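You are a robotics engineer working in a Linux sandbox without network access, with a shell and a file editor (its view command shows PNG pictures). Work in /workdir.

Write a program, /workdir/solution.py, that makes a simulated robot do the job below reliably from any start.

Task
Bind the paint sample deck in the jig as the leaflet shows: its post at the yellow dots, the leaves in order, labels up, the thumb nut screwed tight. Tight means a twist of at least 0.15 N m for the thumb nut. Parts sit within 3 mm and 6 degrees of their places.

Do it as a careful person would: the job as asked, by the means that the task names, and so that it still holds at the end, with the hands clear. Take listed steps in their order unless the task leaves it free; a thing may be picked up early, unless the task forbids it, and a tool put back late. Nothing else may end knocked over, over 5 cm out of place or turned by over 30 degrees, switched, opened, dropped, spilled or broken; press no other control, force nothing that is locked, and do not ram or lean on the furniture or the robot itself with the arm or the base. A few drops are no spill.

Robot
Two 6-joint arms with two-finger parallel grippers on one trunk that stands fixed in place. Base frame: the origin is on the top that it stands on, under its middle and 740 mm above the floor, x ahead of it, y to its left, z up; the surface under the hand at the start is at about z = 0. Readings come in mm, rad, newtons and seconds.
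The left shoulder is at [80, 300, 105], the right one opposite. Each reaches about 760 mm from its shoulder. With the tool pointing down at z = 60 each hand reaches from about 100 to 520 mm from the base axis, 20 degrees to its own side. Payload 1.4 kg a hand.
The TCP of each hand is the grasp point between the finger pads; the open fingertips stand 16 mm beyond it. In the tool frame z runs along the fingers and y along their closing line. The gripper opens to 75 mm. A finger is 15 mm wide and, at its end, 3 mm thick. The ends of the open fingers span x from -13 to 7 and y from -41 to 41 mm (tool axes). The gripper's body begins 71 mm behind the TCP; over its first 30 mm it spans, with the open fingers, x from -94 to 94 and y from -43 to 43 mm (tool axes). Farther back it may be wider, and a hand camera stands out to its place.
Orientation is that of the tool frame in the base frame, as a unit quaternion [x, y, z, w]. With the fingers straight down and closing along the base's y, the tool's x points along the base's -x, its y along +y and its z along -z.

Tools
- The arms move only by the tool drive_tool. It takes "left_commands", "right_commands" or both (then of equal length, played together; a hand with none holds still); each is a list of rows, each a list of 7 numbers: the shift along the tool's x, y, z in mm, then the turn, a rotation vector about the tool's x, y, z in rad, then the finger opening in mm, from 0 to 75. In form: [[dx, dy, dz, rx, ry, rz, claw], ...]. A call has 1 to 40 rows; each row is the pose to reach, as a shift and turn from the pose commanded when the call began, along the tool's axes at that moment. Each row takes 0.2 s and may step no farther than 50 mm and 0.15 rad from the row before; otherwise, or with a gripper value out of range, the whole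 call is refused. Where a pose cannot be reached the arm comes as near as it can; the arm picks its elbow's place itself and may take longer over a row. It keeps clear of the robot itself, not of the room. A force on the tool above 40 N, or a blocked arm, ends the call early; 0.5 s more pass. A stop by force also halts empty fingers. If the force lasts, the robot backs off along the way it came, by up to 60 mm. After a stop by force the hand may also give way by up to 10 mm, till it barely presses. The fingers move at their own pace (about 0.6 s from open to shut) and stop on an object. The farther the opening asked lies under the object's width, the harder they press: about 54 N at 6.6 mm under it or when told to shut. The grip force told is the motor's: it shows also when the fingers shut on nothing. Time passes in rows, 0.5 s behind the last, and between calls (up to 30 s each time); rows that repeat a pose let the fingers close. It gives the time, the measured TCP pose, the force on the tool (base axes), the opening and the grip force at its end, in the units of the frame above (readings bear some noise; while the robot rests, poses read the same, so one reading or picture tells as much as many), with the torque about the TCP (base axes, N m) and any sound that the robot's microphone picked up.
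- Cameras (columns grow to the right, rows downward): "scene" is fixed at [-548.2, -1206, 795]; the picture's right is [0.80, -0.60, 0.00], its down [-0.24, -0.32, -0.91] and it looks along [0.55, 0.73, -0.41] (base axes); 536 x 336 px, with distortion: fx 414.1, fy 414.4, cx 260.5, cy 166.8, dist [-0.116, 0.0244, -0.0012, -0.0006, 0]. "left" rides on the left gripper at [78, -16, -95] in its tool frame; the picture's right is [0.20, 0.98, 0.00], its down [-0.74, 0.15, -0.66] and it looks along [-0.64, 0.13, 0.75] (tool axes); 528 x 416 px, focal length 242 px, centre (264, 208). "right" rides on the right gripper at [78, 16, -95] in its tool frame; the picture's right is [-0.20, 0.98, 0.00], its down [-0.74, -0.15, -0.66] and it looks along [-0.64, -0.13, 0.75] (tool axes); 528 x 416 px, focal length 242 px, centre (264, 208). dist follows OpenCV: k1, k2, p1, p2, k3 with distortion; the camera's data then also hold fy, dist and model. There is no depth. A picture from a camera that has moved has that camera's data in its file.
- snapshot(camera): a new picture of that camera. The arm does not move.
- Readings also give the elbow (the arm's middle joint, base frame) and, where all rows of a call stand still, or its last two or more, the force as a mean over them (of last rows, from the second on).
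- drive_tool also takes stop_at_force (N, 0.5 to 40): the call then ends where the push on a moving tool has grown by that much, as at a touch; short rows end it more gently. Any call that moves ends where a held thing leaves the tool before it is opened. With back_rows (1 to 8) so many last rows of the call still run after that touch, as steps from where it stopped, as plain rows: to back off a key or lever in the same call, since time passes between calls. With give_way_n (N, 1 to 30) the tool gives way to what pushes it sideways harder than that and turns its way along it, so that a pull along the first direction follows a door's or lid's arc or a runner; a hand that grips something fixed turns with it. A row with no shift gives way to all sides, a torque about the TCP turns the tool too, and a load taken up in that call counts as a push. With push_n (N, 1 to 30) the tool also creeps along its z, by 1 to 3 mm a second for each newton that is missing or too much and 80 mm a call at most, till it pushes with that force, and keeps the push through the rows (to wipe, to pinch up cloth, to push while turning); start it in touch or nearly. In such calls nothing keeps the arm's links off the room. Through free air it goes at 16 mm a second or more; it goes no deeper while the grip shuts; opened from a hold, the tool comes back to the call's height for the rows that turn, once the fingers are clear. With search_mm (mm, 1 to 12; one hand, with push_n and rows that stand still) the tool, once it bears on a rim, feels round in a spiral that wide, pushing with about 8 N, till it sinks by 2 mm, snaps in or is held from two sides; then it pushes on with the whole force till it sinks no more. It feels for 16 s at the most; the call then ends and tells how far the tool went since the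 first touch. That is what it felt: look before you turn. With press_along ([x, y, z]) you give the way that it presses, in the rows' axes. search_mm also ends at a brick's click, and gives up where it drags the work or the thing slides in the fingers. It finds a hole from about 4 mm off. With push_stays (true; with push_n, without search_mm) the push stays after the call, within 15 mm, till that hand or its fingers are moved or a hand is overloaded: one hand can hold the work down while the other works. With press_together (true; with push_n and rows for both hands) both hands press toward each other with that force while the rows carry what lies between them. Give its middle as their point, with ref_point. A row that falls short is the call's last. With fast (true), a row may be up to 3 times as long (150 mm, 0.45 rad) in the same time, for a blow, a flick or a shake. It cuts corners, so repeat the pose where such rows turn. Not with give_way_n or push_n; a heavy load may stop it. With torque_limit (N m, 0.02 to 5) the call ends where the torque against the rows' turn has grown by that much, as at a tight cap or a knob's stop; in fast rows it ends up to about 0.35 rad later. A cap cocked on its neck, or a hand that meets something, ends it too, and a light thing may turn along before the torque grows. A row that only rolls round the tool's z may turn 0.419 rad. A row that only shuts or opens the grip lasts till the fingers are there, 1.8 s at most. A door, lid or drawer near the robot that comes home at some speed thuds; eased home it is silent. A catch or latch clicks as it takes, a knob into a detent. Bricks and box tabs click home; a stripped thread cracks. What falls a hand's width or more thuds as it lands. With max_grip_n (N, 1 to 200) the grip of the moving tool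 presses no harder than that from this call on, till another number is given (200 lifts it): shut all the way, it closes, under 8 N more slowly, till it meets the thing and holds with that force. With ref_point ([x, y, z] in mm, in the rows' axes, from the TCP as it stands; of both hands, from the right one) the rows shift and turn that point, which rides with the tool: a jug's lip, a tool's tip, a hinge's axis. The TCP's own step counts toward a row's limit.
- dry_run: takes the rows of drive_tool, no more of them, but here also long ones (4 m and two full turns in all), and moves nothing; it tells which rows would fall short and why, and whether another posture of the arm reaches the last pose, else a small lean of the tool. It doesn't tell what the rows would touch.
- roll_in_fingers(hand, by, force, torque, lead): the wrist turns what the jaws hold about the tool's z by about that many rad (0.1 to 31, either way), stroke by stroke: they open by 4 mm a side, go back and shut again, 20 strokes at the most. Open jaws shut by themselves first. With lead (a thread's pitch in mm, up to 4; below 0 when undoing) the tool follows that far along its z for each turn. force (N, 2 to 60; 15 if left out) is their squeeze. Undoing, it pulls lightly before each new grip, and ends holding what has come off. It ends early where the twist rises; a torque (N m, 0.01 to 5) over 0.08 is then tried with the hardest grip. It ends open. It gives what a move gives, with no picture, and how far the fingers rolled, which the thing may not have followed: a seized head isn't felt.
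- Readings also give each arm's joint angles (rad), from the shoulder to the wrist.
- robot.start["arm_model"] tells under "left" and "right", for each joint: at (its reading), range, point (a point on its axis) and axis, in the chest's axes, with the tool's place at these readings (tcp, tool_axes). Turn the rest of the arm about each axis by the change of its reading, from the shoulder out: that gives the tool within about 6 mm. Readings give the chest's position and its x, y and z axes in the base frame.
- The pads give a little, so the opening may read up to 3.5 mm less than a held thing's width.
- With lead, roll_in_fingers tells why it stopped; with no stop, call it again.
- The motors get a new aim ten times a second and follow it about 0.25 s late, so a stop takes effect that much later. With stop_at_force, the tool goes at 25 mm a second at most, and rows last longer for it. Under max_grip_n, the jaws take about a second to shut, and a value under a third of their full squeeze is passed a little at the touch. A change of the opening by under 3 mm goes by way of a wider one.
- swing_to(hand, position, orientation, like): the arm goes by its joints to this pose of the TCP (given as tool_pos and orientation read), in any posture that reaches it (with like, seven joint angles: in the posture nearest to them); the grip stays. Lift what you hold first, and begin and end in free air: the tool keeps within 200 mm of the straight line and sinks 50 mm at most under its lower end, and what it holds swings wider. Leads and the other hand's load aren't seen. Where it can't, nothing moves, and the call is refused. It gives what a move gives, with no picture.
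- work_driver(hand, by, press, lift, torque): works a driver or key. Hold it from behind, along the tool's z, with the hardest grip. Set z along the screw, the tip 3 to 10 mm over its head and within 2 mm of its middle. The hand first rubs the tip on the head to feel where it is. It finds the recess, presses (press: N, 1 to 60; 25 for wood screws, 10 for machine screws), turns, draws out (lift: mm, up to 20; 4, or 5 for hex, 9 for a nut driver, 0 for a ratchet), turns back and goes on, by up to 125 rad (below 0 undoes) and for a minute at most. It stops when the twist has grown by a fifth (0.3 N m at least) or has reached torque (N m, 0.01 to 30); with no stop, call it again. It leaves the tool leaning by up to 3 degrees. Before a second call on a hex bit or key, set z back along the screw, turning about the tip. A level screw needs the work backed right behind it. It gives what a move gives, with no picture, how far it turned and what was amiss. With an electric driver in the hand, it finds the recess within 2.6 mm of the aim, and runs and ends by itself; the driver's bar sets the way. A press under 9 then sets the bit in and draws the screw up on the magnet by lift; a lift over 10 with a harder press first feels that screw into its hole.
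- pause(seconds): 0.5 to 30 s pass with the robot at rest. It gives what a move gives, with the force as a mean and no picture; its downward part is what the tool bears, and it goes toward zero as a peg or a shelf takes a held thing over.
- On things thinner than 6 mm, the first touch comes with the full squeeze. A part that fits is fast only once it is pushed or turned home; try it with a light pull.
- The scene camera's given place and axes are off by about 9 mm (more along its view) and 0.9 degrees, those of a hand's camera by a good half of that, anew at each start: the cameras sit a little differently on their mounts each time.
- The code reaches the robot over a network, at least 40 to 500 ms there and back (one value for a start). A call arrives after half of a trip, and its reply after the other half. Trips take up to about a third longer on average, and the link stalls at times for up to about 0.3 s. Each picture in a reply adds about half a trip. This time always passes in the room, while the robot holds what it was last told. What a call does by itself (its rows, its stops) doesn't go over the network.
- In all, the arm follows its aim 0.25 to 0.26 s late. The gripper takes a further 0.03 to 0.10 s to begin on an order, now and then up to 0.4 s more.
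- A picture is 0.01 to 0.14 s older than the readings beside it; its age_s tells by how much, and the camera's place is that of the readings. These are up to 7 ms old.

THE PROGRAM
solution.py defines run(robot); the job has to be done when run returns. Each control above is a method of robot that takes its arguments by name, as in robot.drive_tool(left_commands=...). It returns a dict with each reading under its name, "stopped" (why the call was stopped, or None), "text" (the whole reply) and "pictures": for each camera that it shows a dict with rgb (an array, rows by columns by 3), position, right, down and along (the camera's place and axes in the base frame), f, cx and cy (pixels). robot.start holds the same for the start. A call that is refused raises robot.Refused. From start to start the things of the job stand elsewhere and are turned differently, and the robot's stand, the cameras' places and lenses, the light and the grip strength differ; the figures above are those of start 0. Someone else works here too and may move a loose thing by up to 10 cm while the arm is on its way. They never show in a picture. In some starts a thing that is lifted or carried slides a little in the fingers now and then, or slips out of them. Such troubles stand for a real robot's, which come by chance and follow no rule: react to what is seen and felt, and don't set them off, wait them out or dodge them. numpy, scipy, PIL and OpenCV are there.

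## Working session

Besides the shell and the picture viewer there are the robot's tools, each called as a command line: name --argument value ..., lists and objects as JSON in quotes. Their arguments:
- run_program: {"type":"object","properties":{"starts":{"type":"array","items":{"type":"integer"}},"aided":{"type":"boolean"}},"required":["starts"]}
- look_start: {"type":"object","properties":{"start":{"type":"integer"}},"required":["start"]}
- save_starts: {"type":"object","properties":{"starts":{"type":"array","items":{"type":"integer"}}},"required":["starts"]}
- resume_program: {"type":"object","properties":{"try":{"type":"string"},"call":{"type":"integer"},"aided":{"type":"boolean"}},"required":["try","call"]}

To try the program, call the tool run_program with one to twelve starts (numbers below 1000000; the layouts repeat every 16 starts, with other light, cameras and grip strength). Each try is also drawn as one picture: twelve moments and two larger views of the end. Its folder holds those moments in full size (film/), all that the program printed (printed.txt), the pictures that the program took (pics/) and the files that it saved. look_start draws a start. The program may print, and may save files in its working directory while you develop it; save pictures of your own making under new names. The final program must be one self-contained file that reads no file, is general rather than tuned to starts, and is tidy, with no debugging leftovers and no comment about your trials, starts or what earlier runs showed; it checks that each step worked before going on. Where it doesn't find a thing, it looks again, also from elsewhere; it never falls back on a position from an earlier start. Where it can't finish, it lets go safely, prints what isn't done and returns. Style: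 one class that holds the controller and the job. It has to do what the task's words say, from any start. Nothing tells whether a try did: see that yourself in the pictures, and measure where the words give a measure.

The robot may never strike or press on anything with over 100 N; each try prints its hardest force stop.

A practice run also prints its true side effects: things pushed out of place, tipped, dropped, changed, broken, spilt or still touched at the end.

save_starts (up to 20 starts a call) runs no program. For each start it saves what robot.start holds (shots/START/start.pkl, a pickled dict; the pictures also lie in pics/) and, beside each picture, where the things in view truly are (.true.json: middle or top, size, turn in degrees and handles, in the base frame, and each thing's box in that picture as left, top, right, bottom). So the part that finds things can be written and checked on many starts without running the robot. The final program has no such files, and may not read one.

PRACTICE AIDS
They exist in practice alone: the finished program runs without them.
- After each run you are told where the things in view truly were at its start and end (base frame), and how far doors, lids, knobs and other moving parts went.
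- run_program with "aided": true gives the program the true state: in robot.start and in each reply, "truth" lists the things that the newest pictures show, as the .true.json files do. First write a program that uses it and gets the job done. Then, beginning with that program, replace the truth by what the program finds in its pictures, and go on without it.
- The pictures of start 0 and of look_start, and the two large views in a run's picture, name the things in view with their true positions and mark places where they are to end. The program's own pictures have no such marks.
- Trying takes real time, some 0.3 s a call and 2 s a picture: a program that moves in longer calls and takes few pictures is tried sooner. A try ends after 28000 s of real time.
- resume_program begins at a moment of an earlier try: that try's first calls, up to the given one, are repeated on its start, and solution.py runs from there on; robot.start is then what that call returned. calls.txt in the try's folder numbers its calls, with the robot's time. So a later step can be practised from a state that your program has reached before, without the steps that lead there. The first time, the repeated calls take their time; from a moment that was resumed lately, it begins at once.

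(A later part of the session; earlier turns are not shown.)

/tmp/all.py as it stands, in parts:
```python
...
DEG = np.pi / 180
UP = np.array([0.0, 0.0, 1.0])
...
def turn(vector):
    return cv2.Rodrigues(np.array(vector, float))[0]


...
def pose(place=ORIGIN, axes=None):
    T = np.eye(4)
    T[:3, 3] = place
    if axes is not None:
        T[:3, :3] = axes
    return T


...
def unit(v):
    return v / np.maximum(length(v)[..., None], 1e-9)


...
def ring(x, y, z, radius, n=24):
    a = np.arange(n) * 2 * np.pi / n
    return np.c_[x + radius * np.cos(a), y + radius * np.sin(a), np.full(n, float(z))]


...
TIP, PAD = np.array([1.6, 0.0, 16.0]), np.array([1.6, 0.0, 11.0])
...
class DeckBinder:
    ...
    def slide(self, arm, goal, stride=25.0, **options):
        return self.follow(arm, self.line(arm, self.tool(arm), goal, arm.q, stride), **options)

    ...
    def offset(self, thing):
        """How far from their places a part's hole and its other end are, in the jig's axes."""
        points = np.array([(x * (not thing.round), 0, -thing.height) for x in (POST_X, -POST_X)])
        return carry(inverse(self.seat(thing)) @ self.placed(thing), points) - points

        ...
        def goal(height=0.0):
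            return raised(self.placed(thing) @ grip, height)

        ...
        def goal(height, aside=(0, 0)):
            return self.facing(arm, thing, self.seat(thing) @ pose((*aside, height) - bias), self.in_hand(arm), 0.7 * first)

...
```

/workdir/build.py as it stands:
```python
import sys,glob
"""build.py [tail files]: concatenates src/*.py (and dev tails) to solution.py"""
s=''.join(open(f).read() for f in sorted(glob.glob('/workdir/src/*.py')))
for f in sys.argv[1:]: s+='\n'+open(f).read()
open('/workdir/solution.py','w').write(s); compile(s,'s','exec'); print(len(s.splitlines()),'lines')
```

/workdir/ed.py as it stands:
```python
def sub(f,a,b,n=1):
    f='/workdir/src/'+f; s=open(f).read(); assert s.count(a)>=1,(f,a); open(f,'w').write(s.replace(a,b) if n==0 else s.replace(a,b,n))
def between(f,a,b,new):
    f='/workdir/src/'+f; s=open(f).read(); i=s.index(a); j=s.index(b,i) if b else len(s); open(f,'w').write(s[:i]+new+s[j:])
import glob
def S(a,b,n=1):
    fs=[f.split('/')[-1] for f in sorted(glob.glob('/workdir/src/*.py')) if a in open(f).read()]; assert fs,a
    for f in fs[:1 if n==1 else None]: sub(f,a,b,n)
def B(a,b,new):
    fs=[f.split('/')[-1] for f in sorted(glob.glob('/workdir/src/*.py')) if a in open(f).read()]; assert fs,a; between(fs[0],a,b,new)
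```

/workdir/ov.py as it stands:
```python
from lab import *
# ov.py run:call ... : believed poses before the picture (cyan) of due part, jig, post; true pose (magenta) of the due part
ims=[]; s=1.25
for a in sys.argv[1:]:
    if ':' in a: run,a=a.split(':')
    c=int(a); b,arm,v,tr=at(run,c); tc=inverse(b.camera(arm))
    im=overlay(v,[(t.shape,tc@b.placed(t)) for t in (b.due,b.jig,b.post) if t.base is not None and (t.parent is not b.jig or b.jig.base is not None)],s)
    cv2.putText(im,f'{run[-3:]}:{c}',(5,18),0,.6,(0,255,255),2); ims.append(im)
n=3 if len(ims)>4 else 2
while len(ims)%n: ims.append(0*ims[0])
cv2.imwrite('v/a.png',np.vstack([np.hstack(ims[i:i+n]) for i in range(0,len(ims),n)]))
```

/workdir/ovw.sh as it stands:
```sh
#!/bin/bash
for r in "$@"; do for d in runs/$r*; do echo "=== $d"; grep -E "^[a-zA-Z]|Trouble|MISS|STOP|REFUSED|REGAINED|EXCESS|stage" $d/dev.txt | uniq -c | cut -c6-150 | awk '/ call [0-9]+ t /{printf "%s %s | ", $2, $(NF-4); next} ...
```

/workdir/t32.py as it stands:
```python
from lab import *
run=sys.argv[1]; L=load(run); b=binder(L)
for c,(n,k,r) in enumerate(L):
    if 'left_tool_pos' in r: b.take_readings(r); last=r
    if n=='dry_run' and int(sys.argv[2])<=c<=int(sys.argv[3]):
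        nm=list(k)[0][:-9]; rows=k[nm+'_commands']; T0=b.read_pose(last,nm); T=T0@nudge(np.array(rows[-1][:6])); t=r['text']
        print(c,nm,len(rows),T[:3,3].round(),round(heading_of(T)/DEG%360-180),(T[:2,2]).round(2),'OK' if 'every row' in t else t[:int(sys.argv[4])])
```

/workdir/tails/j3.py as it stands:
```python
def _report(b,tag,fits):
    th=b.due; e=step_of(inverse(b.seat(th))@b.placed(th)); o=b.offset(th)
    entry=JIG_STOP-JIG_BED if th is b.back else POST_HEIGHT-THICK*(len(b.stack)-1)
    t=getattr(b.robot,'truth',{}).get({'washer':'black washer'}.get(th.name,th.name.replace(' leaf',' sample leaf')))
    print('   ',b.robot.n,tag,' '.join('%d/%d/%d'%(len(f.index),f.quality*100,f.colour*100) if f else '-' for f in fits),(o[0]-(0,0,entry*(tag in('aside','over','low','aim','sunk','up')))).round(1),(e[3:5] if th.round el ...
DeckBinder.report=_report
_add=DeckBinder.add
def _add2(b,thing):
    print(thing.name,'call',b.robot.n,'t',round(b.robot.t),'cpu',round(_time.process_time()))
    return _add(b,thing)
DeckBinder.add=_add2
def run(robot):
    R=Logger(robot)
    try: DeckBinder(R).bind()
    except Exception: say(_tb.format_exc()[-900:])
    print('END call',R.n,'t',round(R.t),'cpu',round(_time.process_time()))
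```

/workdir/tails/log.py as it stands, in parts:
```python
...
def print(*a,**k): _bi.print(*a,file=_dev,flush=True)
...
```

run_program --starts '[335,329,328,327,320]' --aided true

```text
start 335: the program ran to its end; ended at 702 s after 1101 calls; force stops 0; side effects: none; picture: runs/026_start335/film.png
truly, at the start (base frame, mm): binding jig middle [280.0, 50.0, 31.0], turned -90.0 degrees; back cover middle [109.0, -143.0, 23.0], turned 131.0 degrees; purple sample leaf middle [281.0, 307.0, 20.0], turned -94.0 degrees; blue sample leaf middle [335.0, -213.0, 20.0], turned -180.0 degrees; teal sample leaf middle [290.0, 443.0, 20.0], turned -94.0 degrees; green sample leaf middle [273.0, 172.0, 20.0], turned -94.0 degrees; yellow sample leaf middle [471.0, -213.0, 20.0], turned -180.0 degrees; orange sample leaf middle [286.0, 375.0, 20.0], turned -94.0 degrees; red sample leaf middle [277.0, 239.0, 20.0], turned -94.0 degrees; front cover middle [267.0, -213.0, 20.0], turned -180.0 degrees; thumb nut middle [156.0, -284.0, 10.0], turned -141.0 degrees; cover board middle [335.0, -213.0, 12.0], turned -180.0 degrees; leaf board middle [281.0, 307.0, 9.0], turned -94.0 degrees; blue printed t-shirt middle [365.0, -437.0, 37.0], its own corners (two of the hem, then the upper outer ends) [[285.0, -445.0, 6.0], [358.0, -429.0, 5.0], [411.0, -537.0, 5.0], [309.0, -367.0, 5.0]], the middle of its top edge [457.0, -461.0, 6.0], 20% lying open; sample deck leaflet middle [506.0, 159.0, 133.0], turned -87.0 degrees; shirt tub middle [370.0, -450.0, 45.0], turned -90.0 degrees
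truly, at the end (base frame, mm): binding jig middle [280.0, 50.0, 31.0], turned -90.0 degrees; back cover middle [279.0, 51.0, 46.0], turned -90.0 degrees; blue sample leaf middle [279.0, 50.0, 34.0], turned -90.0 degrees; teal sample leaf middle [280.0, 50.0, 37.0], turned -90.0 degrees; green sample leaf middle [280.0, 50.0, 40.0], turned -90.0 degrees; yellow sample leaf middle [280.0, 50.0, 43.0], turned -90.0 degrees; orange sample leaf middle [280.0, 51.0, 46.0], turned -90.0 degrees; red sample leaf middle [280.0, 51.0, 49.0], turned -90.0 degrees; front cover middle [279.0, 51.0, 52.0], turned -90.0 degrees; thumb nut middle [156.0, -284.0, 10.0], turned -143.0 degrees; leaf board middle [281.0, 307.0, 9.0], turned -94.0 degrees; cover board middle [335.0, -213.0, 12.0], turned -180.0 degrees; blue printed t-shirt middle [365.0, -437.0, 37.0], its own corners (two of the hem, then the upper outer ends) [[285.0, -445.0, 6.0], [358.0, -429.0, 5.0], [411.0, -537.0, 5.0], [309.0, -367.0, 5.0]], the middle of its top edge [457.0, -461.0, 6.0], 20% lying open; shirt tub middle [370.0, -450.0, 45.0], turned -90.0 degrees; sample deck leaflet middle [506.0, 159.0, 133.0], turned -87.0 degrees; yellow gift box middle [233.0, 420.0, -188.0], turned -90.0 degrees
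truly, parts that move: yellow gift box back wall turns from 90 (shut) to 0 (open) degrees: -0 at the start, -0 to -0 on the way, -0 at the end; yellow gift box left back ear turns from 90 (shut) to 0 (open) degrees: 0 at the start, 0 to 0 on the way, 0 at the end
rn next((option for option in self.any_grips(thing, T) if self.keeps_clear(option[0], T @ option[1])),
           ~~~~^^^^^^^^^^^^^^^^^^^^^^^^^^^^^^^^^^^^^^^^^^^^^^^^^^^^^^^^^^^^^^^^^^^^^^^^^^^^^^^^^^^^^^^^^^^^^^^
                None) or self.lose(thing, "is out of reach")
                ^^^^^
  File "solution.py", line 1100, in <genexpr>
    return next((option for option in self.any_grips(thing, T) if self.keeps_clear(option[0], T @ option[1])),
                                                                  ~~~~~~~~~~~~~~~~^^^^^^^^^^^^^^^^^^^^^^^^^^
  File "solution.py", line 1058, in keeps_clear
    text = self.robot.dry_run(**{arm.name + "_commands": rows[-40:]})["text"]
           ~~~~~~~~~~~~~~~~~~^^^^^^^^^^^^^^^^^^^^^^^^^^^^^^^^^^^^^^^^
  File "solution.py", line 1424, in call
    if s.n>1100: raise KeyError('ABORT')
                 ^^^^^^^^^^^^^^^^^^^^^^^
KeyError: 'ABORT'

start 329: the program ran to its end; ended at 839 s after 443 calls; force stops 0; side effects: none; picture: runs/026_start329/film.png
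truly, at the start (base frame, mm): binding jig middle [330.0, 50.0, 31.0], turned -90.0 degrees; back cover middle [453.0, -213.0, 38.0], turned 180.0 degrees; purple sample leaf middle [331.0, 297.0, 20.0], turned -93.0 degrees; blue sample leaf middle [385.0, -213.0, 20.0], turned 180.0 degrees; teal sample leaf middle [337.0, 433.0, 20.0], turned -93.0 degrees; green sample leaf middle [325.0, 161.0, 20.0], turned -93.0 degrees; yellow sample leaf middle [521.0, -213.0, 20.0], turned 180.0 degrees; orange sample leaf middle [334.0, 365.0, 20.0], turned -93.0 degrees; red sample leaf middle [328.0, 229.0, 20.0], turned -93.0 degrees; front cover middle [317.0, -213.0, 20.0], turned 180.0 degrees; leaf board middle [331.0, 297.0, 9.0], turned -93.0 degrees; cover board middle [385.0, -213.0, 12.0], turned 180.0 degrees; blue printed t-shirt middle [415.0, -437.0, 37.0], its own corners (two of the hem, then the upper outer ends) [[335.0, -445.0, 6.0], [408.0, -429.0, 5.0], [461.0, -537.0, 5.0], [359.0, -367.0, 5.0]], the middle of its top edge [507.0, -461.0, 6.0], 20% lying open; shirt tub middle [420.0, -450.0, 45.0], turned -90.0 degrees; sample deck leaflet middle [572.0, 206.0, 133.0], turned -87.0 degrees; yellow gift box back wall middle [379.0, 420.0, -188.0], turned to -0.0 degrees (shut 90.0, open 0.0)
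truly, at the end (base frame, mm): binding jig middle [330.0, 50.0, 31.0], turned -90.0 degrees; back cover middle [329.0, 50.0, 45.0], turned -91.0 degrees; purple sample leaf middle [329.0, 50.0, 31.0], turned -90.0 degrees; blue sample leaf middle [330.0, 50.0, 34.0], turned -90.0 degrees; teal sample leaf middle [329.0, 50.0, 37.0], turned -90.0 degrees; green sample leaf middle [329.0, 50.0, 40.0], turned -90.0 degrees; yellow sample leaf middle [330.0, 50.0, 43.0], turned -90.0 degrees; orange sample leaf middle [329.0, 50.0, 46.0], turned -90.0 degrees; red sample leaf middle [329.0, 50.0, 49.0], turned -90.0 degrees; front cover middle [329.0, 50.0, 52.0], turned -90.0 degrees; thumb nut middle [386.0, 49.0, 63.0], turned 87.0 degrees; leaf board middle [331.0, 297.0, 9.0], turned -93.0 degrees; cover board middle [385.0, -213.0, 12.0], turned 180.0 degrees; blue printed t-shirt middle [415.0, -437.0, 37.0], its own corners (two of the hem, then the upper outer ends) [[335.0, -445.0, 6.0], [408.0, -429.0, 5.0], [461.0, -537.0, 5.0], [359.0, -367.0, 5.0]], the middle of its top edge [507.0, -461.0, 6.0], 20% lying open; shirt tub middle [420.0, -450.0, 45.0], turned -90.0 degrees; sample deck leaflet middle [572.0, 206.0, 133.0], turned -87.0 degrees
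truly, parts that move: yellow gift box back wall turns from 90 (shut) to 0 (open) degrees: -0 at the start, -0 to -0 on the way, -0 at the end; yellow gift box front wall turns from 90 (shut) to 0 (open) degrees: -0 at the start, -0 to -0 on the way, -0 at the end; yellow gift box inner wall turns from 90 (shut) to 0 (open) degrees: 0 at the start, 0 to 0 on the way, 0 at the end; yellow gift box left back ear turns from 90 (shut) to 0 (open) degrees: 0 at the start, 0 to 0 on the way, 0 at the end; yellow gift box lid turns from 90 (shut) to 0 (open) degrees: -0 at the start, -0 to -0 on the way, -0 at the end; yellow gift box left side turns from 90 (shut) to 0 (open) degrees: 0 at the start, 0 to 0 on the way, 0 at the end

start 328: the program ran to its end; ended at 821 s after 485 calls; force stops 0; side effects: none; picture: runs/026_start328/film.png
truly, at the start (base frame, mm): binding jig middle [330.0, 50.0, 31.0], turned -90.0 degrees; back cover middle [182.0, -190.0, 25.0], turned 150.0 degrees; purple sample leaf middle [311.0, 312.0, 20.0], turned -85.0 degrees; blue sample leaf middle [380.0, -213.0, 20.0], turned -179.0 degrees; teal sample leaf middle [300.0, 447.0, 20.0], turned -85.0 degrees; green sample leaf middle [322.0, 176.0, 20.0], turned -85.0 degrees; yellow sample leaf middle [516.0, -211.0, 20.0], turned -179.0 degrees; orange sample leaf middle [306.0, 380.0, 20.0], turned -85.0 degrees; red sample leaf middle [316.0, 244.0, 20.0], turned -85.0 degrees; front cover middle [313.0, -214.0, 20.0], turned -179.0 degrees; thumb nut middle [245.0, -357.0, 7.0], turned -61.0 degrees; cover board middle [380.0, -213.0, 12.0], turned -179.0 degrees; leaf board middle [311.0, 312.0, 9.0], turned -85.0 degrees; blue printed t-shirt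 middle [415.0, -437.0, 37.0], its own corners (two of the hem, then the upper outer ends) [[335.0, -445.0, 6.0], [408.0, -429.0, 5.0], [461.0, -537.0, 5.0], [359.0, -367.0, 5.0]], the middle of its top edge [507.0, -461.0, 6.0], 20% lying open; shirt tub middle [420.0, -450.0, 45.0], turned -90.0 degrees; sample deck leaflet middle [552.0, 144.0, 133.0], turned -90.0 degrees
truly, at the end (base frame, mm): binding jig middle [330.0, 50.0, 31.0], turned -90.0 degrees; back cover middle [330.0, 50.0, 45.0], turned -91.0 degrees; purple sample leaf middle [329.0, 50.0, 31.0], turned -90.0 degrees; blue sample leaf middle [330.0, 50.0, 34.0], turned -90.0 degrees; teal sample leaf middle [330.0, 50.0, 37.0], turned -90.0 degrees; green sample leaf middle [329.0, 50.0, 40.0], turned -90.0 degrees; yellow sample leaf middle [330.0, 50.0, 43.0], turned -90.0 degrees; orange sample leaf middle [329.0, 50.0, 46.0], turned -90.0 degrees; red sample leaf middle [330.0, 50.0, 49.0], turned -90.0 degrees; front cover middle [329.0, 49.0, 52.0], turned -90.0 degrees; thumb nut middle [387.0, 49.0, 63.0], turned 88.0 degrees; leaf board middle [311.0, 312.0, 9.0], turned -85.0 degrees; cover board middle [380.0, -213.0, 12.0], turned -179.0 degrees; blue printed t-shirt middle [415.0, -437.0, 37.0], its own corners (two of the hem, then the upper outer ends) [[335.0, -445.0, 6.0], [408.0, -429.0, 5.0], [461.0, -537.0, 5.0], [359.0, -367.0, 5.0]], the middle of its top edge [507.0, -461.0, 6.0], 20% lying open; shirt tub middle [420.0, -450.0, 45.0], turned -90.0 degrees; sample deck leaflet middle [552.0, 144.0, 133.0], turned -90.0 degrees

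start 327: the program ran to its end; ended at 707 s after 478 calls; force stops 0; side effects: none; picture: runs/026_start327/film.png
truly, at the start (base frame, mm): binding jig middle [280.0, 50.0, 31.0], turned -90.0 degrees; back cover middle [116.0, -105.0, 20.0], turned 169.0 degrees; purple sample leaf middle [247.0, 310.0, 20.0], turned -89.0 degrees; blue sample leaf middle [333.0, -216.0, 20.0], turned -177.0 degrees; teal sample leaf middle [244.0, 446.0, 20.0], turned -89.0 degrees; green sample leaf middle [250.0, 174.0, 20.0], turned -89.0 degrees; yellow sample leaf middle [469.0, -210.0, 20.0], turned -177.0 degrees; orange sample leaf middle [245.0, 378.0, 20.0], turned -89.0 degrees; red sample leaf middle [248.0, 242.0, 20.0], turned -89.0 degrees; front cover middle [265.0, -220.0, 20.0], turned -177.0 degrees; thumb nut middle [168.0, -242.0, 15.0], turned 141.0 degrees; cover board middle [333.0, -216.0, 12.0], turned -177.0 degrees; blue printed t-shirt middle [365.0, -437.0, 37.0], its own corners (two of the hem, then the upper outer ends) [[285.0, -445.0, 6.0], [358.0, -429.0, 5.0], [411.0, -537.0, 5.0], [309.0, -367.0, 5.0]], the middle of its top edge [457.0, -461.0, 6.0], 20% lying open; shirt tub middle [370.0, -450.0, 45.0], turned -90.0 degrees; sample deck leaflet middle [508.0, 147.0, 133.0], turned -85.0 degrees; leaf board middle [247.0, 310.0, 9.0], turned -89.0 degrees
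truly, at the end (base frame, mm): binding jig middle [280.0, 50.0, 31.0], turned -90.0 degrees; back cover middle [280.0, 50.0, 45.0], turned -91.0 degrees; purple sample leaf middle [280.0, 50.0, 31.0], turned -90.0 degrees; blue sample leaf middle [280.0, 50.0, 34.0], turned -91.0 degrees; teal sample leaf middle [280.0, 49.0, 37.0], turned -90.0 degrees; green sample leaf middle [280.0, 49.0, 40.0], turned -90.0 degrees; yellow sample leaf middle [280.0, 49.0, 43.0], turned -90.0 degrees; orange sample leaf middle [280.0, 50.0, 46.0], turned -90.0 degrees; red sample leaf middle [280.0, 50.0, 49.0], turned -90.0 degrees; front cover middle [280.0, 50.0, 52.0], turned -90.0 degrees; thumb nut middle [337.0, 49.0, 63.0], turned -115.0 degrees; leaf board middle [247.0, 310.0, 9.0], turned -89.0 degrees; cover board middle [333.0, -216.0, 12.0], turned -177.0 degrees; blue printed t-shirt middle [365.0, -437.0, 37.0], its own corners (two of the hem, then the upper outer ends) [[285.0, -445.0, 6.0], [358.0, -429.0, 5.0], [411.0, -537.0, 5.0], [309.0, -367.0, 5.0]], the middle of its top edge [457.0, -461.0, 6.0], 20% lying open; shirt tub middle [370.0, -450.0, 45.0], turned -90.0 degrees; sample deck leaflet middle [508.0, 147.0, 133.0], turned -85.0 degrees

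start 320: the program ran to its end; ended at 840 s after 478 calls; force stops 0; side effects: none; picture: runs/026_start320/film.png
truly, at the start (base frame, mm): binding jig middle [330.0, 50.0, 31.0], turned -90.0 degrees; back cover middle [594.0, -219.0, 20.0], turned 169.0 degrees; purple sample leaf middle [282.0, 293.0, 20.0], turned -80.0 degrees; blue sample leaf middle [385.0, -213.0, 20.0], turned 180.0 degrees; teal sample leaf middle [260.0, 427.0, 20.0], turned -80.0 degrees; green sample leaf middle [305.0, 159.0, 20.0], turned -80.0 degrees; yellow sample leaf middle [521.0, -213.0, 20.0], turned 180.0 degrees; orange sample leaf middle [271.0, 360.0, 20.0], turned -80.0 degrees; red sample leaf middle [293.0, 226.0, 20.0], turned -80.0 degrees; front cover middle [317.0, -213.0, 20.0], turned 180.0 degrees; cover board middle [385.0, -213.0, 12.0], turned 180.0 degrees; leaf board middle [282.0, 293.0, 9.0], turned -80.0 degrees; blue printed t-shirt middle [415.0, -437.0, 37.0], its own corners (two of the hem, then the upper outer ends) [[335.0, -445.0, 6.0], [408.0, -429.0, 5.0], [461.0, -537.0, 5.0], [359.0, -367.0, 5.0]], the middle of its top edge [507.0, -461.0, 6.0], 20% lying open; shirt tub middle [420.0, -450.0, 45.0], turned -90.0 degrees; sample deck leaflet middle [558.0, 125.0, 133.0], turned -87.0 degrees
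truly, at the end (base frame, mm): binding jig middle [330.0, 50.0, 31.0], turned -90.0 degrees; back cover middle [330.0, 50.0, 45.0], turned -91.0 degrees; purple sample leaf middle [330.0, 50.0, 31.0], turned -90.0 degrees; blue sample leaf middle [330.0, 50.0, 34.0], turned -90.0 degrees; teal sample leaf middle [330.0, 50.0, 37.0], turned -90.0 degrees; green sample leaf middle [329.0, 50.0, 40.0], turned -90.0 degrees; yellow sample leaf middle [330.0, 50.0, 43.0], turned -90.0 degrees; orange sample leaf middle [329.0, 50.0, 46.0], turned -90.0 degrees; red sample leaf middle [329.0, 50.0, 49.0], turned -90.0 degrees; front cover middle [330.0, 50.0, 52.0], turned -90.0 degrees; thumb nut middle [387.0, 49.0, 63.0], turned -84.0 degrees; leaf board middle [282.0, 293.0, 9.0], turned -80.0 degrees; cover board middle [385.0, -213.0, 12.0], turned -180.0 degrees; blue printed t-shirt middle [415.0, -437.0, 37.0], its own corners (two of the hem, then the upper outer ends) [[335.0, -445.0, 6.0], [408.0, -429.0, 5.0], [461.0, -537.0, 5.0], [359.0, -367.0, 5.0]], the middle of its top edge [507.0, -461.0, 6.0], 20% lying open; shirt tub middle [420.0, -450.0, 45.0], turned -90.0 degrees; sample deck leaflet middle [558.0, 125.0, 133.0], turned -87.0 degrees
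```

```bash
cd /workdir; ./ovw.sh 026
```

```text
=== runs/026_start320
back 0 |  2   MISS [0. 0. 0.]
purple 68 | blue 91 | teal 131 | green 156 | yellow 178 | orange 218 | red 246 | front 275 |  1 Trouble: the jig isn't where it was.
washer 313 | thumb 338 |  1   #467 STOP drive_tool stopped in row 16 (left hand): the torque grew by the amount asked; the commanded pose is now the measured one
 1 The deck is bound and the thumb nut is tight.
END 478 | 
=== runs/026_start327
back 0 | purple 75 | blue 103 | teal 130 | green 154 | yellow 178 | orange 204 | red 230 | front 253 | washer 283 | thumb 309 |  1   MISS [ 0.22 -1.4   0.9 ]
 1   MISS [-0.12  0.68 -0.4 ]
 1   #458 STOP drive_tool stopped in row 14 (left hand): the torque grew by the amount asked; the commanded pose is now the measured one
 1   #467 STOP drive_tool stopped in row 4 (left hand): the torque grew by the amount asked; the commanded pose is now the measured one
 1 The deck is bound and the thumb nut is tight.
END 478 | 
=== runs/026_start328
back 0 |  1   stage [189.9  -22.47  16.61] -58.46689463497564
purple 62 | blue 86 | teal 110 | green 139 | yellow 175 |  1   stage [201.43 -42.41  13.47] -60.16189089974286
orange 222 | red 245 | front 274 | washer 299 | thumb 321 |  1   stage [261.66 -38.13  19.49] -127.54409891787591
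 1   #473 STOP drive_tool stopped in row 7 (left hand): the torque grew by the amount asked; the commanded pose is now the measured one
 1 The deck is bound and the thumb nut is tight.
END 485 | 
=== runs/026_start329
back 0 | purple 38 | blue 59 | teal 81 |  1   #89 STOP drive_tool stopped in row 4 (left hand): the held thing left the tool; the commanded pose is now the measured one
 1 Trouble: the teal leaf slipped out of the fingers.
green 115 | yellow 138 | orange 163 | red 187 | front 209 | washer 248 | thumb 272 |  1   stage [267.38 -44.52  15.87] 152.42075562416431
 1   #430 STOP drive_tool stopped in row 12 (left hand): the torque grew by the amount asked; the commanded pose is now the measured one
 1 The deck is bound and the thumb nut is tight.
END 443 | 
=== runs/026_start335
back 0 |  1   stage [243.52 -59.29  18.34] -179.87231560737024
 1   #28 STOP drive_tool stopped in row 3 (right hand): the held thing left the tool; the commanded pose is now the measured one
 1 Trouble: the back cover slipped out of the fingers.
purple 68 | blue 99 | teal 123 | green 182 | yellow 210 | orange 309 | red 430 | front 453 | washer 478 | thumb 501 |  3 Trouble: the thumb nut is out of reach.
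 1 rn next((option for option in self.any_grips(thing, T) if self.keeps_clear(option[0], T @ option[1])),
 1 KeyError: 'ABORT'
END 1101 | 
```

```bash
cd /workdir && grep -vE "^    [0-9]+ (aim|sunk|done|over|aside|lifted|low)|miss" runs/026_start335/dev.txt | sed 's/row [0-9]*/row N/; s/short by.*//' | uniq -c | cut -c1-170 | head -90; timeout 100 python3 t32.py 026_start335 500 700 0 | awk 'NR%8==1' | head -24
```

```text
      1 back cover call 0 t 0 cpu 0
      2   dry (row N: the arm would meet the robot's body; 
      1   plan right 42 10 [ 110.03 -144.9     7.92] 10 [17.  0. -5.] 19.0
      1   grip [-0.5 -0.7 -4.8 -0.1  0.   0. ] 45.0 in hand [-2.6  0.7 -3.8  2.2  2.  -0.3] 0.8
      1   stage [243.52 -59.29  18.34] -179.87231560737024
      1   #28 STOP drive_tool stopped in row N (right hand): the held thing left the tool; the commanded pose is now the measured one
      1 Trouble: the back cover slipped out of the fingers.
      1    at 29
      1   dry (row N: the arm would meet the robot's body; 
      1   dry (row N: the arm would meet the other arm; 
      2   dry (row N: the arm would meet the robot's body; 
      1   plan left -151 15 [ 111.05 -137.08    8.71] 3 [19.  0. -5.] 19.0
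      1   grip [-0.1  0.4 -3.7 -0.6  0.1  0.5] 45.0 in hand [ 2.2 -0.2 -1.7 -0.4 -0.8  0.3] 0.89
      1 purple leaf call 68 t 96 cpu 15
      1   plan left -4 10 [282.46 309.41  21.19] 1 [19.  0. -5.] 19.0
      1   grip [-0.5 -1.2  1.1  0.3  0.5  0.1] 45.2 in hand [-0.2 -0.   1.3 -0.1  0.6 -0.3] 0.99
      1 blue leaf call 99 t 132 cpu 17
      1   plan right -90 10 [ 334.78 -213.03   21.1 ] 0 [19.  0. -5.] 19.0
      1   grip [ 0.1 -1.5  1.1  0.1  0.1 -0.1] 45.2 in hand [-0.2 -0.1  0.7 -0.2  0.2 -0.2] 1.0
      1 teal leaf call 123 t 164 cpu 19
      1   plan left -4 10 [290.27 445.29  22.15] 1 [19.  0. -5.] 19.0
      1   grip [-0.7 -2.   0.9  0.8  0.2 -0. ] 45.2 in hand [-0.7  0.1  1.2  0.4  0.3 -0.9] 0.98
      1   plan left 0 10 [280.66  48.77  48.3 ] 7 [19.  0. -5.] 19.0
      1   grip [-1.  -0.9 -1.4  0.6 -0.2 -0.1] 45.0 in hand [-1.8  0.2 -1.   0.7 -0.4 -0.5] 0.98
      1 green leaf call 182 t 232 cpu 23
      1   plan left -4 10 [273.26 172.81  20.73] 1 [19.  0. -5.] 19.0
      1   grip [-2.  -0.7 -1.1  0.1 -0.4 -0.1] 45.0 in hand [-1.9  0.  -0.5 -0.  -0.3 -0.3] 0.98
      1 yellow leaf call 210 t 263 cpu 25
      1   plan right -90 10 [ 470.56 -213.3    21.53] 0 [19.  0. -5.] 19.0
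      1   grip [ 0.4 -1.2  1.1  0.3  0.2  0.1] 45.2 in hand [ 0.5 -0.1  2.9  0.1 -0.1 -0.2] 1.0
      1   dry (row N: the arm would meet the other arm; 
      1   plan left -1 10 [279.57  49.57  50.41] 4 [19.  0. -5.] 19.0
      1   grip [-1.6 -0.5 -0.5  0.4 -0.5 -0. ] 45.0 in hand [-1.9 -0.   0.1  0.  -0.6  0. ] 1.0
      1   plan left 0 10 [280.61  49.58  50.78] 4 [19.  0. -5.] 19.0
      1   grip [-1.8 -0.  -0.6  0.4 -0.3  0. ] 45.0 in hand [-1.8  0.  -0.4  0.2 -0.3 -0.1] 0.99
      1 orange leaf call 309 t 375 cpu 30
      1   plan left -4 10 [286.43 378.    20.79] 0 [19.  0. -5.] 19.0
      1   grip [-1.4 -0.5  0.5  0.2 -0.2 -0.2] 45.2 in hand [ 0.  -0.   2.1  0.1  0.1 -0.3] 0.99
      1   plan left 0 10 [280.25  49.59  53.82] 2 [19.  0. -5.] 19.0
      1   grip [-1.  -0.4 -1.6  0.3 -0.2 -0.1] 45.0 in hand [-0.9 -0.2 -2.9 -0.7  0.7 -0.5] 1.0
      1   plan left 0 10 [280.63  49.28  53.12] 3 [19.  0. -5.] 19.0
      1   grip [-1.6 -0.1 -1.2  0.7 -0.7 -0.2] 45.0 in hand [-1.5 -0.1 -0.7 -0.2 -0.4 -0.4] 1.0
      1   plan left 0 10 [279.77  49.29  54.14] 2 [19.  0. -5.] 19.0
      1   grip [-0.9 -0.1 -1.5  0.4 -0.4 -0.2] 45.0 in hand [-1.1 -0.3 -2.7 -1.1  0.6 -0.4] 1.0
      1 red leaf call 430 t 505 cpu 37
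      1   plan left -4 10 [277.27 241.09  21.69] 0 [19.  0. -5.] 19.0
      1   grip [-1.2 -0.2 -0.6  0.  -0.1 -0.5] 45.2 in hand [ 0.  -0.1  1.6 -0.1 -0.1 -0.4] 1.0
      1 front cover call 453 t 531 cpu 39
      1   plan right -90 10 [ 267.22 -212.97   21.5 ] 2 [19.  0. -5.] 19.0
      1   grip [-0.4 -1.4  0.   0.5 -0.1 -0.2] 45.2 in hand [-0.7 -0.   2.3  0.7 -0.2 -0.8] 0.88
      1 washer call 478 t 563 cpu 41
      1   plan right 84 10 [ 196.47 -177.62   20.6 ] 5 [-0. -1. -4.] 19.0
      1   grip [ 1.8  1.6  0.8 -0.1  0.2  0.1] 20.9 in hand [ 1.   0.6 -0.1  2.3 -0.5 -0.3] 0.79
      1 thumb nut call 501 t 591 cpu 43
    218   dry (row N: the arm would meet the robot's body; 
      1 Trouble: the thumb nut is out of reach.
      1    at 719
    148   dry (row N: the arm would meet the robot's body; 
      1 Trouble: the thumb nut is out of reach.
      1    at 869
    109   dry (row N: the arm would meet the robot's body; 
      1 Trouble: the thumb nut is out of reach.
      1    at 980
    118   dry (row N: the arm would meet the robot's body; 
      1 rn next((option for option in self.any_grips(thing, T) if self.keeps_clear(option[0], T @ option[1])),
      1            ~~~~^^^^^^^^^^^^^^^^^^^^^^^^^^^^^^^^^^^^^^^^^^^^^^^^^^^^^^^^^^^^^^^^^^^^^^^^^^^^^^^^^^^^^^^^^^^^^^^
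      1                 None) or self.lose(thing, "is out of reach")
      1                 ^^^^^
      1   File "solution.py", line 1100, in <genexpr>
      1     return next((option for option in self.any_grips(thing, T) if self.keeps_clear(option[0], T @ option[1])),
      1                                                                   ~~~~~~~~~~~~~~~~^^^^^^^^^^^^^^^^^^^^^^^^^^
      1   File "solution.py", line 1058, in keeps_clear
      1     text = self.robot.dry_run(**{arm.name + "_commands": rows[-40:]})["text"]
      1            ~~~~~~~~~~~~~~~~~~^^^^^^^^^^^^^^^^^^^^^^^^^^^^^^^^^^^^^^^^
      1   File "solution.py", line 1424, in call
      1     if s.n>1100: raise KeyError('ABORT')
      1                  ^^^^^^^^^^^^^^^^^^^^^^^
      1 KeyError: 'ABORT'
      1 
      1 END call 1101 t 680 cpu 98
502 right 9 [ 159. -281.   19.] 18 [-0.43 -0.28] 
510 right 10 [ 154. -282.   20.] 29 [-0.21 -0.52] 
518 right 10 [ 152. -283.   19.] 42 [ 0.05 -0.67] 
526 right 10 [ 152. -284.   16.] 37 [ 0.07 -0.34] 
534 right 10 [ 152. -284.   16.] 24 [ 0.12 -0.07] 
542 right 11 [ 153. -281.   17.] -15 [0.36 0.23] 
550 right 10 [ 151. -283.   19.] 6 [0.18 0.12] 
558 right 10 [ 150. -285.   18.] 39 [ 0.14 -0.29] 
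566 right 10 [ 150. -285.   14.] 25 [ 0.28 -0.  ] 
574 right 11 [ 154. -282.   20.] -34 [0.41 0.31] 
582 right 10 [ 149. -285.   17.] 24 [ 0.21 -0.04] 
590 right 11 [ 146. -286.   14.] 28 [0.5 0.1] 
598 right 10 [ 149. -286.   17.] 40 [ 0.21 -0.24] 
606 right 13 [ 151. -289.    7.] 164 [0.29 0.12] 
614 right 12 [ 153. -296.   18.] 117 [ 0.64 -0.01] 
622 right 12 [ 158. -283.   19.] -54 [0.52 0.3 ] 
630 right 11 [ 152. -295.   17.] 114 [ 0.68 -0.08] 
638 right 11 [ 149. -293.   15.] 82 [ 0.56 -0.09] 
646 right 10 [ 150. -288.   14.] 58 [ 0.38 -0.28] 
654 right 10 [ 149. -288.   17.] 70 [ 0.47 -0.42] 
662 right 10 [ 156. -283.   19.] -11 [0.11 0.29] 
670 right 11 [ 147. -285.   11.] 29 [0.57 0.14] 
678 right 9 [ 158. -283.   20.] 8 [-0.34  0.06] 
686 right 11 [ 154. -296.   14.] 104 [0.59 0.07] 
```

```bash
cd /workdir && awk '/^teal/,/^green/' runs/026_start335/dev.txt | cut -c1-140; awk '/^orange/,/^red/' runs/026_start335/dev.txt | grep -E "sunk|done" | cut -c1-140; cat calls.py
```

```text
teal leaf call 123 t 164 cpu 19
  plan left -4 10 [290.27 445.29  22.15] 1 [19.  0. -5.] 19.0
    137 lifted 115/98/94 - - [  7.3 390.8  12.1] [ 0.  -0.2 -4.1] [292.0, 442.0, 48.0] -94.0
  grip [-0.7 -2.   0.9  0.8  0.2 -0. ] 45.2 in hand [-0.7  0.1  1.2  0.4  0.3 -0.9] 0.98
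    140 aside 115/97/82 91/89/89 70/88/100 [ 3.1 59.4 26.3] [-0.6 -0.8 -0.5] [284.0, 109.0, 92.0] -91.0
    142 over 115/97/87 63/100/96 - [ 2.  -0.3 14.7] [-0.5 -0.5 -0.4] [283.0, 50.0, 81.0] -91.0
    151 aim 115/99/84 63/100/99 - [ 0.8 -0.9  6.4] [ 0.2  0.8 -0.2] [281.0, 49.0, 75.0] -90.0
        miss [ 0.2 -0.4]
    153 sunk 115/94/87 70/92/99 - [-0.2 -0.1 -9.9] [ 1.9  2.7 -0.2] [280.0, 50.0, 60.0] -91.0
    157 done 132/93/95 155/95/52 29/100/100 [ 1.2 -0.4 17. ] [-1.1 -7.3  0. ] [282.0, 49.0, 47.0] -90.0
  plan left 0 10 [280.66  48.77  48.3 ] 7 [19.  0. -5.] 19.0
    169 lifted 115/98/93 67/98/99 - [ 3.6 -3.  47.9] [-0.6 -7.9 -0.3] [284.0, 47.0, 77.0] -91.0
  grip [-1.  -0.9 -1.4  0.6 -0.2 -0.1] 45.0 in hand [-1.8  0.2 -1.   0.7 -0.4 -0.5] 0.98
    171 aside 115/99/82 91/90/89 72/80/100 [ 3.1 59.5 22.5] [-0.4 -0.4  0.2] [284.0, 109.0, 90.0] -90.0
    173 over 115/100/87 65/98/98 - [ 2.5  0.6 12.5] [-0.5 -0.4  0.1] [283.0, 50.0, 79.0] -90.0
    176 aim 115/100/84 60/100/99 - [ 0.1 -1.   5.7] [0.1 0.4 0. ] [280.0, 48.0, 74.0] -90.0
        miss [-0.5 -0.5]
    178 sunk 115/95/86 73/91/99 - [-0.8 -0.2 -8.6] [1.8 2.  0. ] [280.0, 49.0, 61.0] -90.0
    182 done 130/96/90 177/96/52 64/70/100 [ 0.7 -0.4  0.2] [ 0.  -0.3 -0.1] [281.0, 50.0, 38.0] -90.0
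green leaf call 182 t 232 cpu 23
    331 sunk 115/88/91 71/92/99 - [ 0.   0.1 -8.5] [1.8 2.5 0. ] [281.0, 50.0, 61.0] -90.0
    335 done 133/87/93 149/91/52 27/96/100 [0.5 0.7 8.6] [ 0.6 -2.3  0.6] [282.0, 50.0, 51.0] -90.0
    366 sunk 117/90/89 77/93/97 - [ 0.7  0.2 -5.4] [1.8 1.7 0.3] [282.0, 50.0, 63.0] -90.0
    370 done 132/93/90 152/90/54 28/92/100 [0.8 0.1 8.2] [ 0.3 -2.7  0.3] [282.0, 50.0, 51.0] -90.0
    398 sunk 117/95/89 74/93/98 - [ 0.1 -0.1 -8.5] [1.6 2.3 0. ] [281.0, 50.0, 61.0] -90.0
    402 done 129/86/93 150/91/51 27/92/100 [0.3 0.6 8.8] [ 0.8 -2.3  0.6] [282.0, 50.0, 51.0] -90.0
    426 sunk 117/88/89 76/93/99 - [ 0.  -0.1 -7.4] [1.7 2.1 0.2] [281.0, 50.0, 61.0] -90.0
    430 done 133/96/94 157/91/54 50/78/100 [ 0.6 -0.1  0.7] [ 0.4  0.4 -0.1] [281.0, 50.0, 46.0] -91.0
from lab import *
# calls.py run a b [arm]
L=load(sys.argv[1],False); nm=sys.argv[4] if len(sys.argv)>4 else 'left'
for c in range(int(sys.argv[2]),int(sys.argv[3])+1):
    n,k,r=L[c]
    if nm+'_tool_pos' not in r: print(c,n,r.get('refused','')); continue
    rows=k.get(nm+'_commands',[]); T=DeckBinder.read_pose(r,nm)
    print(c,n[:5],len(rows),np.round(rows[-1],2) if rows else '',r[nm+'_tool_pos'],'h%.1f t%.1f'%(heading_of(T)/DEG%360-180,180-tilt_of(T)/DEG),'F',r[nm+'_wrist_force'],'M',r[nm+'_wrist_torque'][2],'w',r[nm+'_width'],(r['stopped'] or '')[:40])
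```

```bash
cd /workdir && timeout 60 python3 calls.py 026_start335 150 157 | cut -c1-200; timeout 60 python3 calls.py 026_start335 330 335| cut -c1-200;  timeout 60 python3 calls.py 026_start335 425 430| cut -c1-200; grep -h " done " runs/026*/dev.txt runs/023*/dev.txt | awk '{print $0}' | sed 's/.*\] \[\(.*\)\] \[.*/\1/' >/dev/null;  grep -h " done " runs/026*/dev.txt runs/023*/dev.txt | python3 -c "
import sys,re
for l in sys.stdin:
    m=re.findall(r'\[([^\]]*)\]',l); print(m[0].split()[-1],end=' ')"; timeout 250 python3 ov.py 026_start335:153 026_start335:157 026_start335:331 026_start335:335
```

```text
150 drive 2 [ 0.06 -0.13  0.   -0.    0.   -0.    0.  ] [302.1, 54.4, 85.3] h1.1 t7.0 F [-1.2, 0.5, -0.2] M -0.04 w 45.2 
151 snapshot 
152 drive 10 [ 2.03  0.52 15.77 -0.03  0.03  0.01  0.  ] [301.8, 54.9, 70.7] h0.8 t5.7 F [-5.0, 4.0, -2.3] M 0.03 w 45.2 
153 snapshot 
154 drive 7 [ 3.08 -1.78 15.75  0.05 -0.06 -0.01  0.  ] [301.5, 53.5, 60.2] h1.0 t8.4 F [1.8, -1.9, 4.8] M -0.02 w 45.2 
155 drive 3 [ 0.  0.  0.  0.  0.  0. 61.] [301.8, 54.0, 60.4] h1.0 t8.4 F [-0.3, -0.4, -0.1] M -0.01 w 61.4 
156 drive 6 [-12.91  -0.44 -59.55   0.02  -0.01  -0.    61.  ] [304.9, 53.2, 107.2] h1.2 t9.0 F [-1.6, 1.2, -3.3] M 0.0 w 61.4 
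157 snapshot 
330 drive 10 [ 1.37  1.77 15.23 -0.03  0.03 -0.    0.  ] [301.7, 55.3, 70.8] h0.6 t6.2 F [-2.5, 1.4, -0.5] M 0.02 w 45.2 
331 snapshot 
332 drive 5 [ 2.52 -0.52  7.86  0.04 -0.06 -0.01  0.  ] [301.4, 55.3, 62.8] h0.9 t8.4 F [3.7, -3.6, 3.3] M 0.02 w 45.2 
333 drive 3 [ 0.  0.  0.  0.  0.  0. 61.] [301.3, 55.3, 62.7] h0.9 t8.3 F [-0.7, 0.7, 0.4] M 0.03 w 61.2 
334 drive 6 [-11.84   0.34 -54.25   0.01  -0.01  -0.01  61.  ] [303.6, 55.8, 109.1] h1.2 t8.7 F [-0.7, 0.1, -2.6] M 0.02 w 61.2 
335 snapshot 
425 drive 10 [ 0.94  0.74 16.76 -0.04  0.03  0.01  0.  ] [302.1, 54.9, 76.5] h0.7 t6.7 F [-1.5, 1.5, -0.7] M -0.04 w 45.0 
426 snapshot 
427 drive 5 [ 1.56  0.08  8.93  0.04 -0.06 -0.    0.  ] [301.6, 55.3, 62.5] h0.8 t8.0 F [2.7, -2.4, 0.1] M 0.03 w 45.0 
428 drive 3 [ 0.  0.  0.  0.  0.  0. 61.] [301.2, 55.8, 62.4] h0.8 t7.8 F [0.4, -0.2, 0.6] M -0.01 w 61.0 
429 drive 6 [ -9.43   1.19 -49.15   0.01   0.    -0.01  61.  ] [303.0, 56.8, 107.7] h1.0 t8.0 F [-4.1, 3.4, -4.2] M 0.0 w 61.0 
430 snapshot 
-0.5 0.6 0.6 0.4 0.5 0.4 0.5 1.3 0.4 1. 7.1 2.2 0.9 2. 0.3 0.2 0.4 0.2 0.2 0.1 0.4 1.6 5.9 0. 0.5 0.7 0.7 1.6 0.6 0.3 0.1 0.2 2. 5.8 2.3 0.4 0.7 0.6 0.4 0.6 0.2 2.7 0.2 0.8 6.7 -0.1 0.4 0.1 17. 0.2 0.6 10.3 10.8 0.3 8.6 8.2 8.8 0.7 -0.3 0.4 1.6 1.5 0.6 0.6 0.3 0.5 0.8 0.4 0.5 0.7 0.4 0.1 0.1 1.7 6.4 1.9 2.2 1.6 0.5 0.8 0.4 0.5 1.7 0.2 -0.2 0.5 0.6 7.3 1.3 0.8 -0.1 0.5 1.4 0.7 0.7 2.2 1.7 2.1 7.4 
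```

View /workdir/v/a.png

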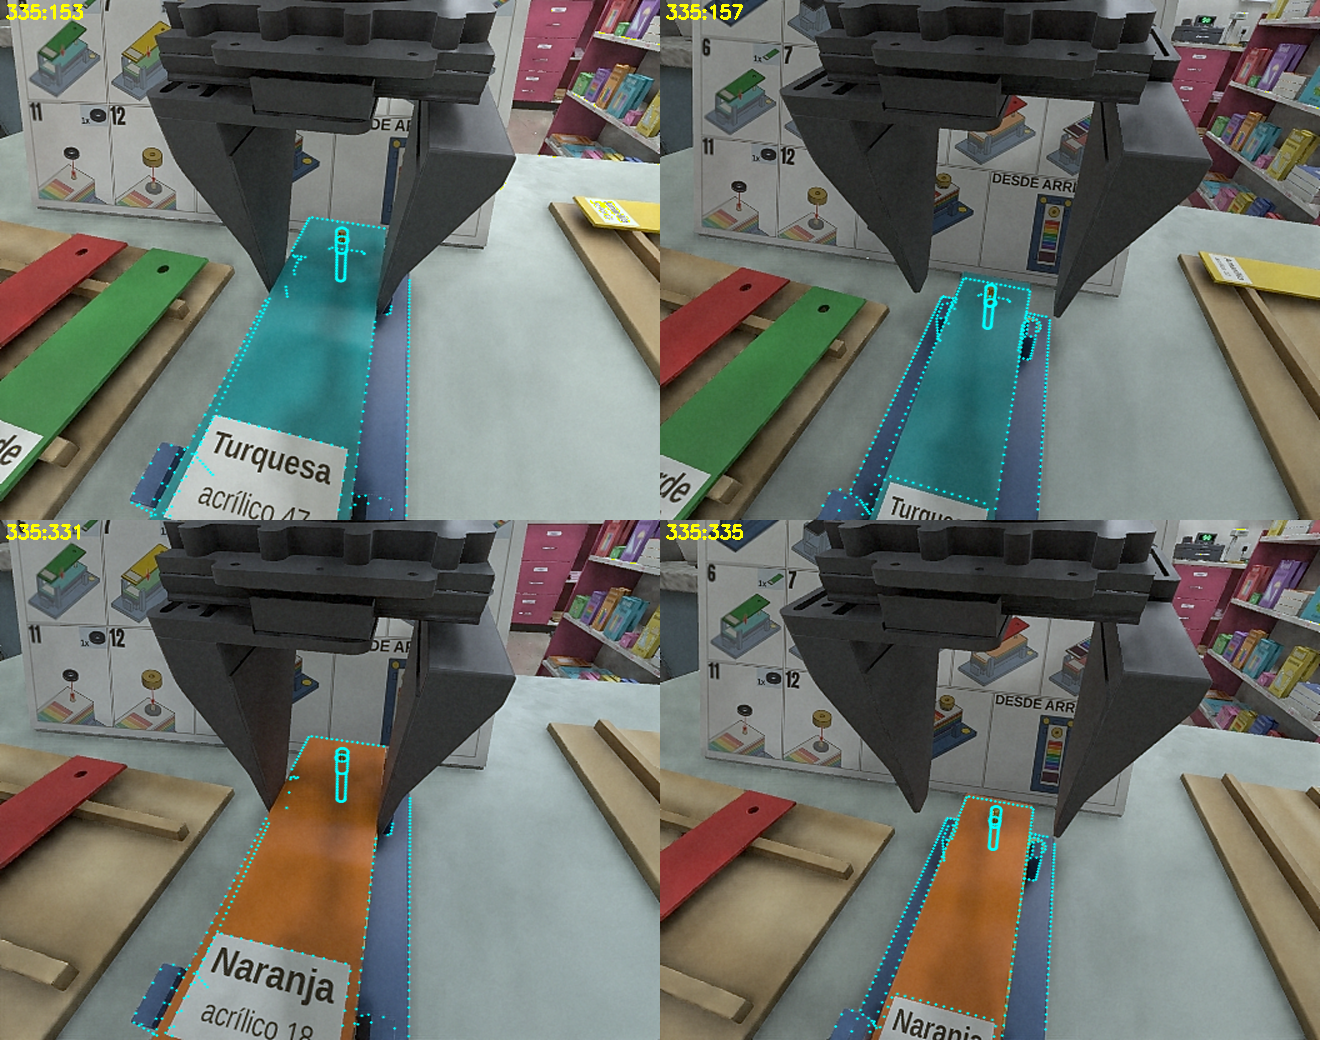

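```bash
cd /workdir && timeout 60 python3 calls.py 026_start335 19 28 right | cut -c1-200; cat > /tmp/e10.py <<'E'
import sys; sys.path.insert(0,'/workdir')
from ed import *
S('''            self.slide(arm, goal(1), 3, touching=True)
''','''            self.slide(arm, goal(1), 3, touching=True)
            for aside in ring(0, 0, 0, 1.2, 6)[[0, 3, 1, 4, 2, 5], :2]:  # it may catch on the step in the post
                height = self.offset(thing)[0, 2] + bias[2]
                if height > 3.5 or aside[0] > 1: print("  height", round(height, 1))  # DEV
                if height > 3.5:
                    self.slide(arm, goal(height + 3, aside), 3, touching=True)
                    self.slide(arm, goal(1, aside), 3, touching=True)
''')
S('''        if thing is self.back and off[:, 2].max() > 1.5 + 0.4 * thing.tries:
            return False
''','''        if off[:, 2].max() > (1.5 if thing is self.back else 4.0 if thing.round else 2.5) + 0.4 * thing.tries:
            return False
''')
S('65 if awkward and thing is self.nut','80 if awkward and thing is self.nut')
S('- 10 * DEG, -25 * DEG, 25 * DEG)','- 10 * DEG, -1, 1)')
S('''            pitch = np.clip(np.arctan2(-grip[2, 0], -grip[2, 2]) - 10 * DEG, -1, 1)
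            grip = grip @ pose(PAD, turn((0, pitch, 0))) @ pose(-PAD)
''','''            pitch = np.arctan2(-grip[2, 0], -grip[2, 2]) - 10 * DEG
            grip = grip @ pose(PAD, turn((0, 0.5 * pitch, 0))) @ pose(-PAD)
''')
S('pose(5 * unit(arm.point[0] - 200 * UP','pose(4 * unit(arm.point[0] - 200 * UP')
E
python3 /tmp/e10.py;  python3 build.py tails/log.py tails/j3.py; grep -h " done " runs/026*/dev.txt | head -14 | cut -c1-100
```

```text
19 drive 5 [ 4.33  6.94 32.62 -0.01 -0.01 -0.01 65.  ] [96.1, -165.5, 34.5] h42.2 t11.0 F [-1.1, -0.2, 1.6] M -0.02 w 65.0 
20 snapshot 
21 drive 2 [-2.68 -0.44 -1.15 -0.   -0.    0.01 65.  ] [97.2, -165.4, 34.2] h42.2 t10.9 F [-0.8, -1.3, 0.3] M -0.04 w 65.0 
22 drive 4 [ 2.94  1.68 15.39  0.01  0.    0.   65.  ] [97.0, -164.7, 25.0] h42.0 t10.9 F [-1.3, -0.9, 7.8] M -0.04 w 65.0 
23 drive 2 [-0.5   0.4  -1.44 -0.01 -0.   -0.   65.  ] [97.0, -164.7, 25.1] h42.0 t10.9 F [-0.2, 0.5, 7.6] M -0.04 w 65.0 
24 drive 2 [ 0.18 -0.21  0.25 -0.   -0.   -0.   65.  ] [97.0, -164.8, 25.0] h42.0 t10.9 F [-0.8, 0.6, 6.7] M 0.0 w 65.0 
25 drive 3 [0. 0. 0. 0. 0. 0. 0.] [97.2, -161.5, 23.1] h42.0 t10.8 F [-0.2, -0.5, 3.6] M 0.0 w 45.0 
26 drive 4 [ -8.62  -1.88 -36.53  -0.02  -0.01  -0.     0.  ] [97.0, -162.5, 50.4] h42.1 t10.6 F [-0.3, -0.3, -5.3] M -0.01 w 45.0 
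27 snapshot 
28 drive 15 [-165.01  -22.23   49.4    -0.01    0.13    0.72    0.  ] [97.9, -160.3, 75.5] h42.0 t10.7 F [1.1, 2.0, 1.5] M -0.03 w 37.2 stopped in row 3 (right hand): the held 
1459 lines
    68 done 143/79/94 194/89/70 - [ 0.7  0.7 -0.5] [ 0.2 -0.2  0. ] [331.0, 50.0, 46.0] -90.0
    91 done 132/92/91 189/89/32 74/85/100 [-0.3 -0.7  0.6] [-0.2 -0.2 -0.4] [330.0, 50.0, 32.0] -90.
    131 done 128/92/85 180/86/46 68/80/100 [-0.4  0.5  0.6] [ 0.1 -0.2 -0.1] [330.0, 50.0, 35.0] -90
    156 done 132/90/91 175/84/54 64/78/100 [0.3 0.5 0.4] [-0.3 -0.2  0.1] [330.0, 50.0, 38.0] -90.0
    178 done 132/93/93 161/90/54 60/71/100 [-0.1  0.   0.5] [ 0.  -0.1  0.1] [329.0, 50.0, 41.0] -90
    218 done 127/92/88 154/89/55 - [-0.5 -0.7  0.4] [ 0.1 -0.2 -0.4] [329.0, 50.0, 44.0] -90.0
    246 done 132/93/95 151/86/56 - [-1.2 -0.6  0.5] [ 0.1  0.2 -0.4] [329.0, 50.0, 46.0] -91.0
    275 done 132/81/88 150/89/58 35/80/100 [-0.4 -0.2  1.3] [-1.  -0.7 -0.4] [329.0, 50.0, 49.0] -91
    313 done 125/96/96 144/88/50 - [0.8 0.2 0.4] [ 0.  -0.1 -0.2] [330.0, 50.0, 52.0] -90.0
    338 done 64/76/82 91/78/95 23/86/100 [-0.6 -0.5  1. ] [0.3 0.2] [386.0, 49.0, 55.0] 154.0
    379 done 68/91/87 125/84/80 - [0.4 1.  7.1] [-0.4 -0.5] [387.0, 50.0, 69.0] -150.0
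    49 done 229/82/90 419/86/78 - [ 1.1 -1.4  2.2] [-1.3 -0.4 -0.1] [280.0, 50.0, 46.0] -90.0
    75 done 215/85/93 408/84/83 - [ 0.1 -0.3  0.9] [-0.2 -0.5  0. ] [280.0, 50.0, 46.0] -90.0
    100 done 151/75/59 212/85/34 72/75/100 [3.7 0.2 2. ] [-1.4 -1.   0.2] [280.0, 50.0, 32.0] -90.0
```

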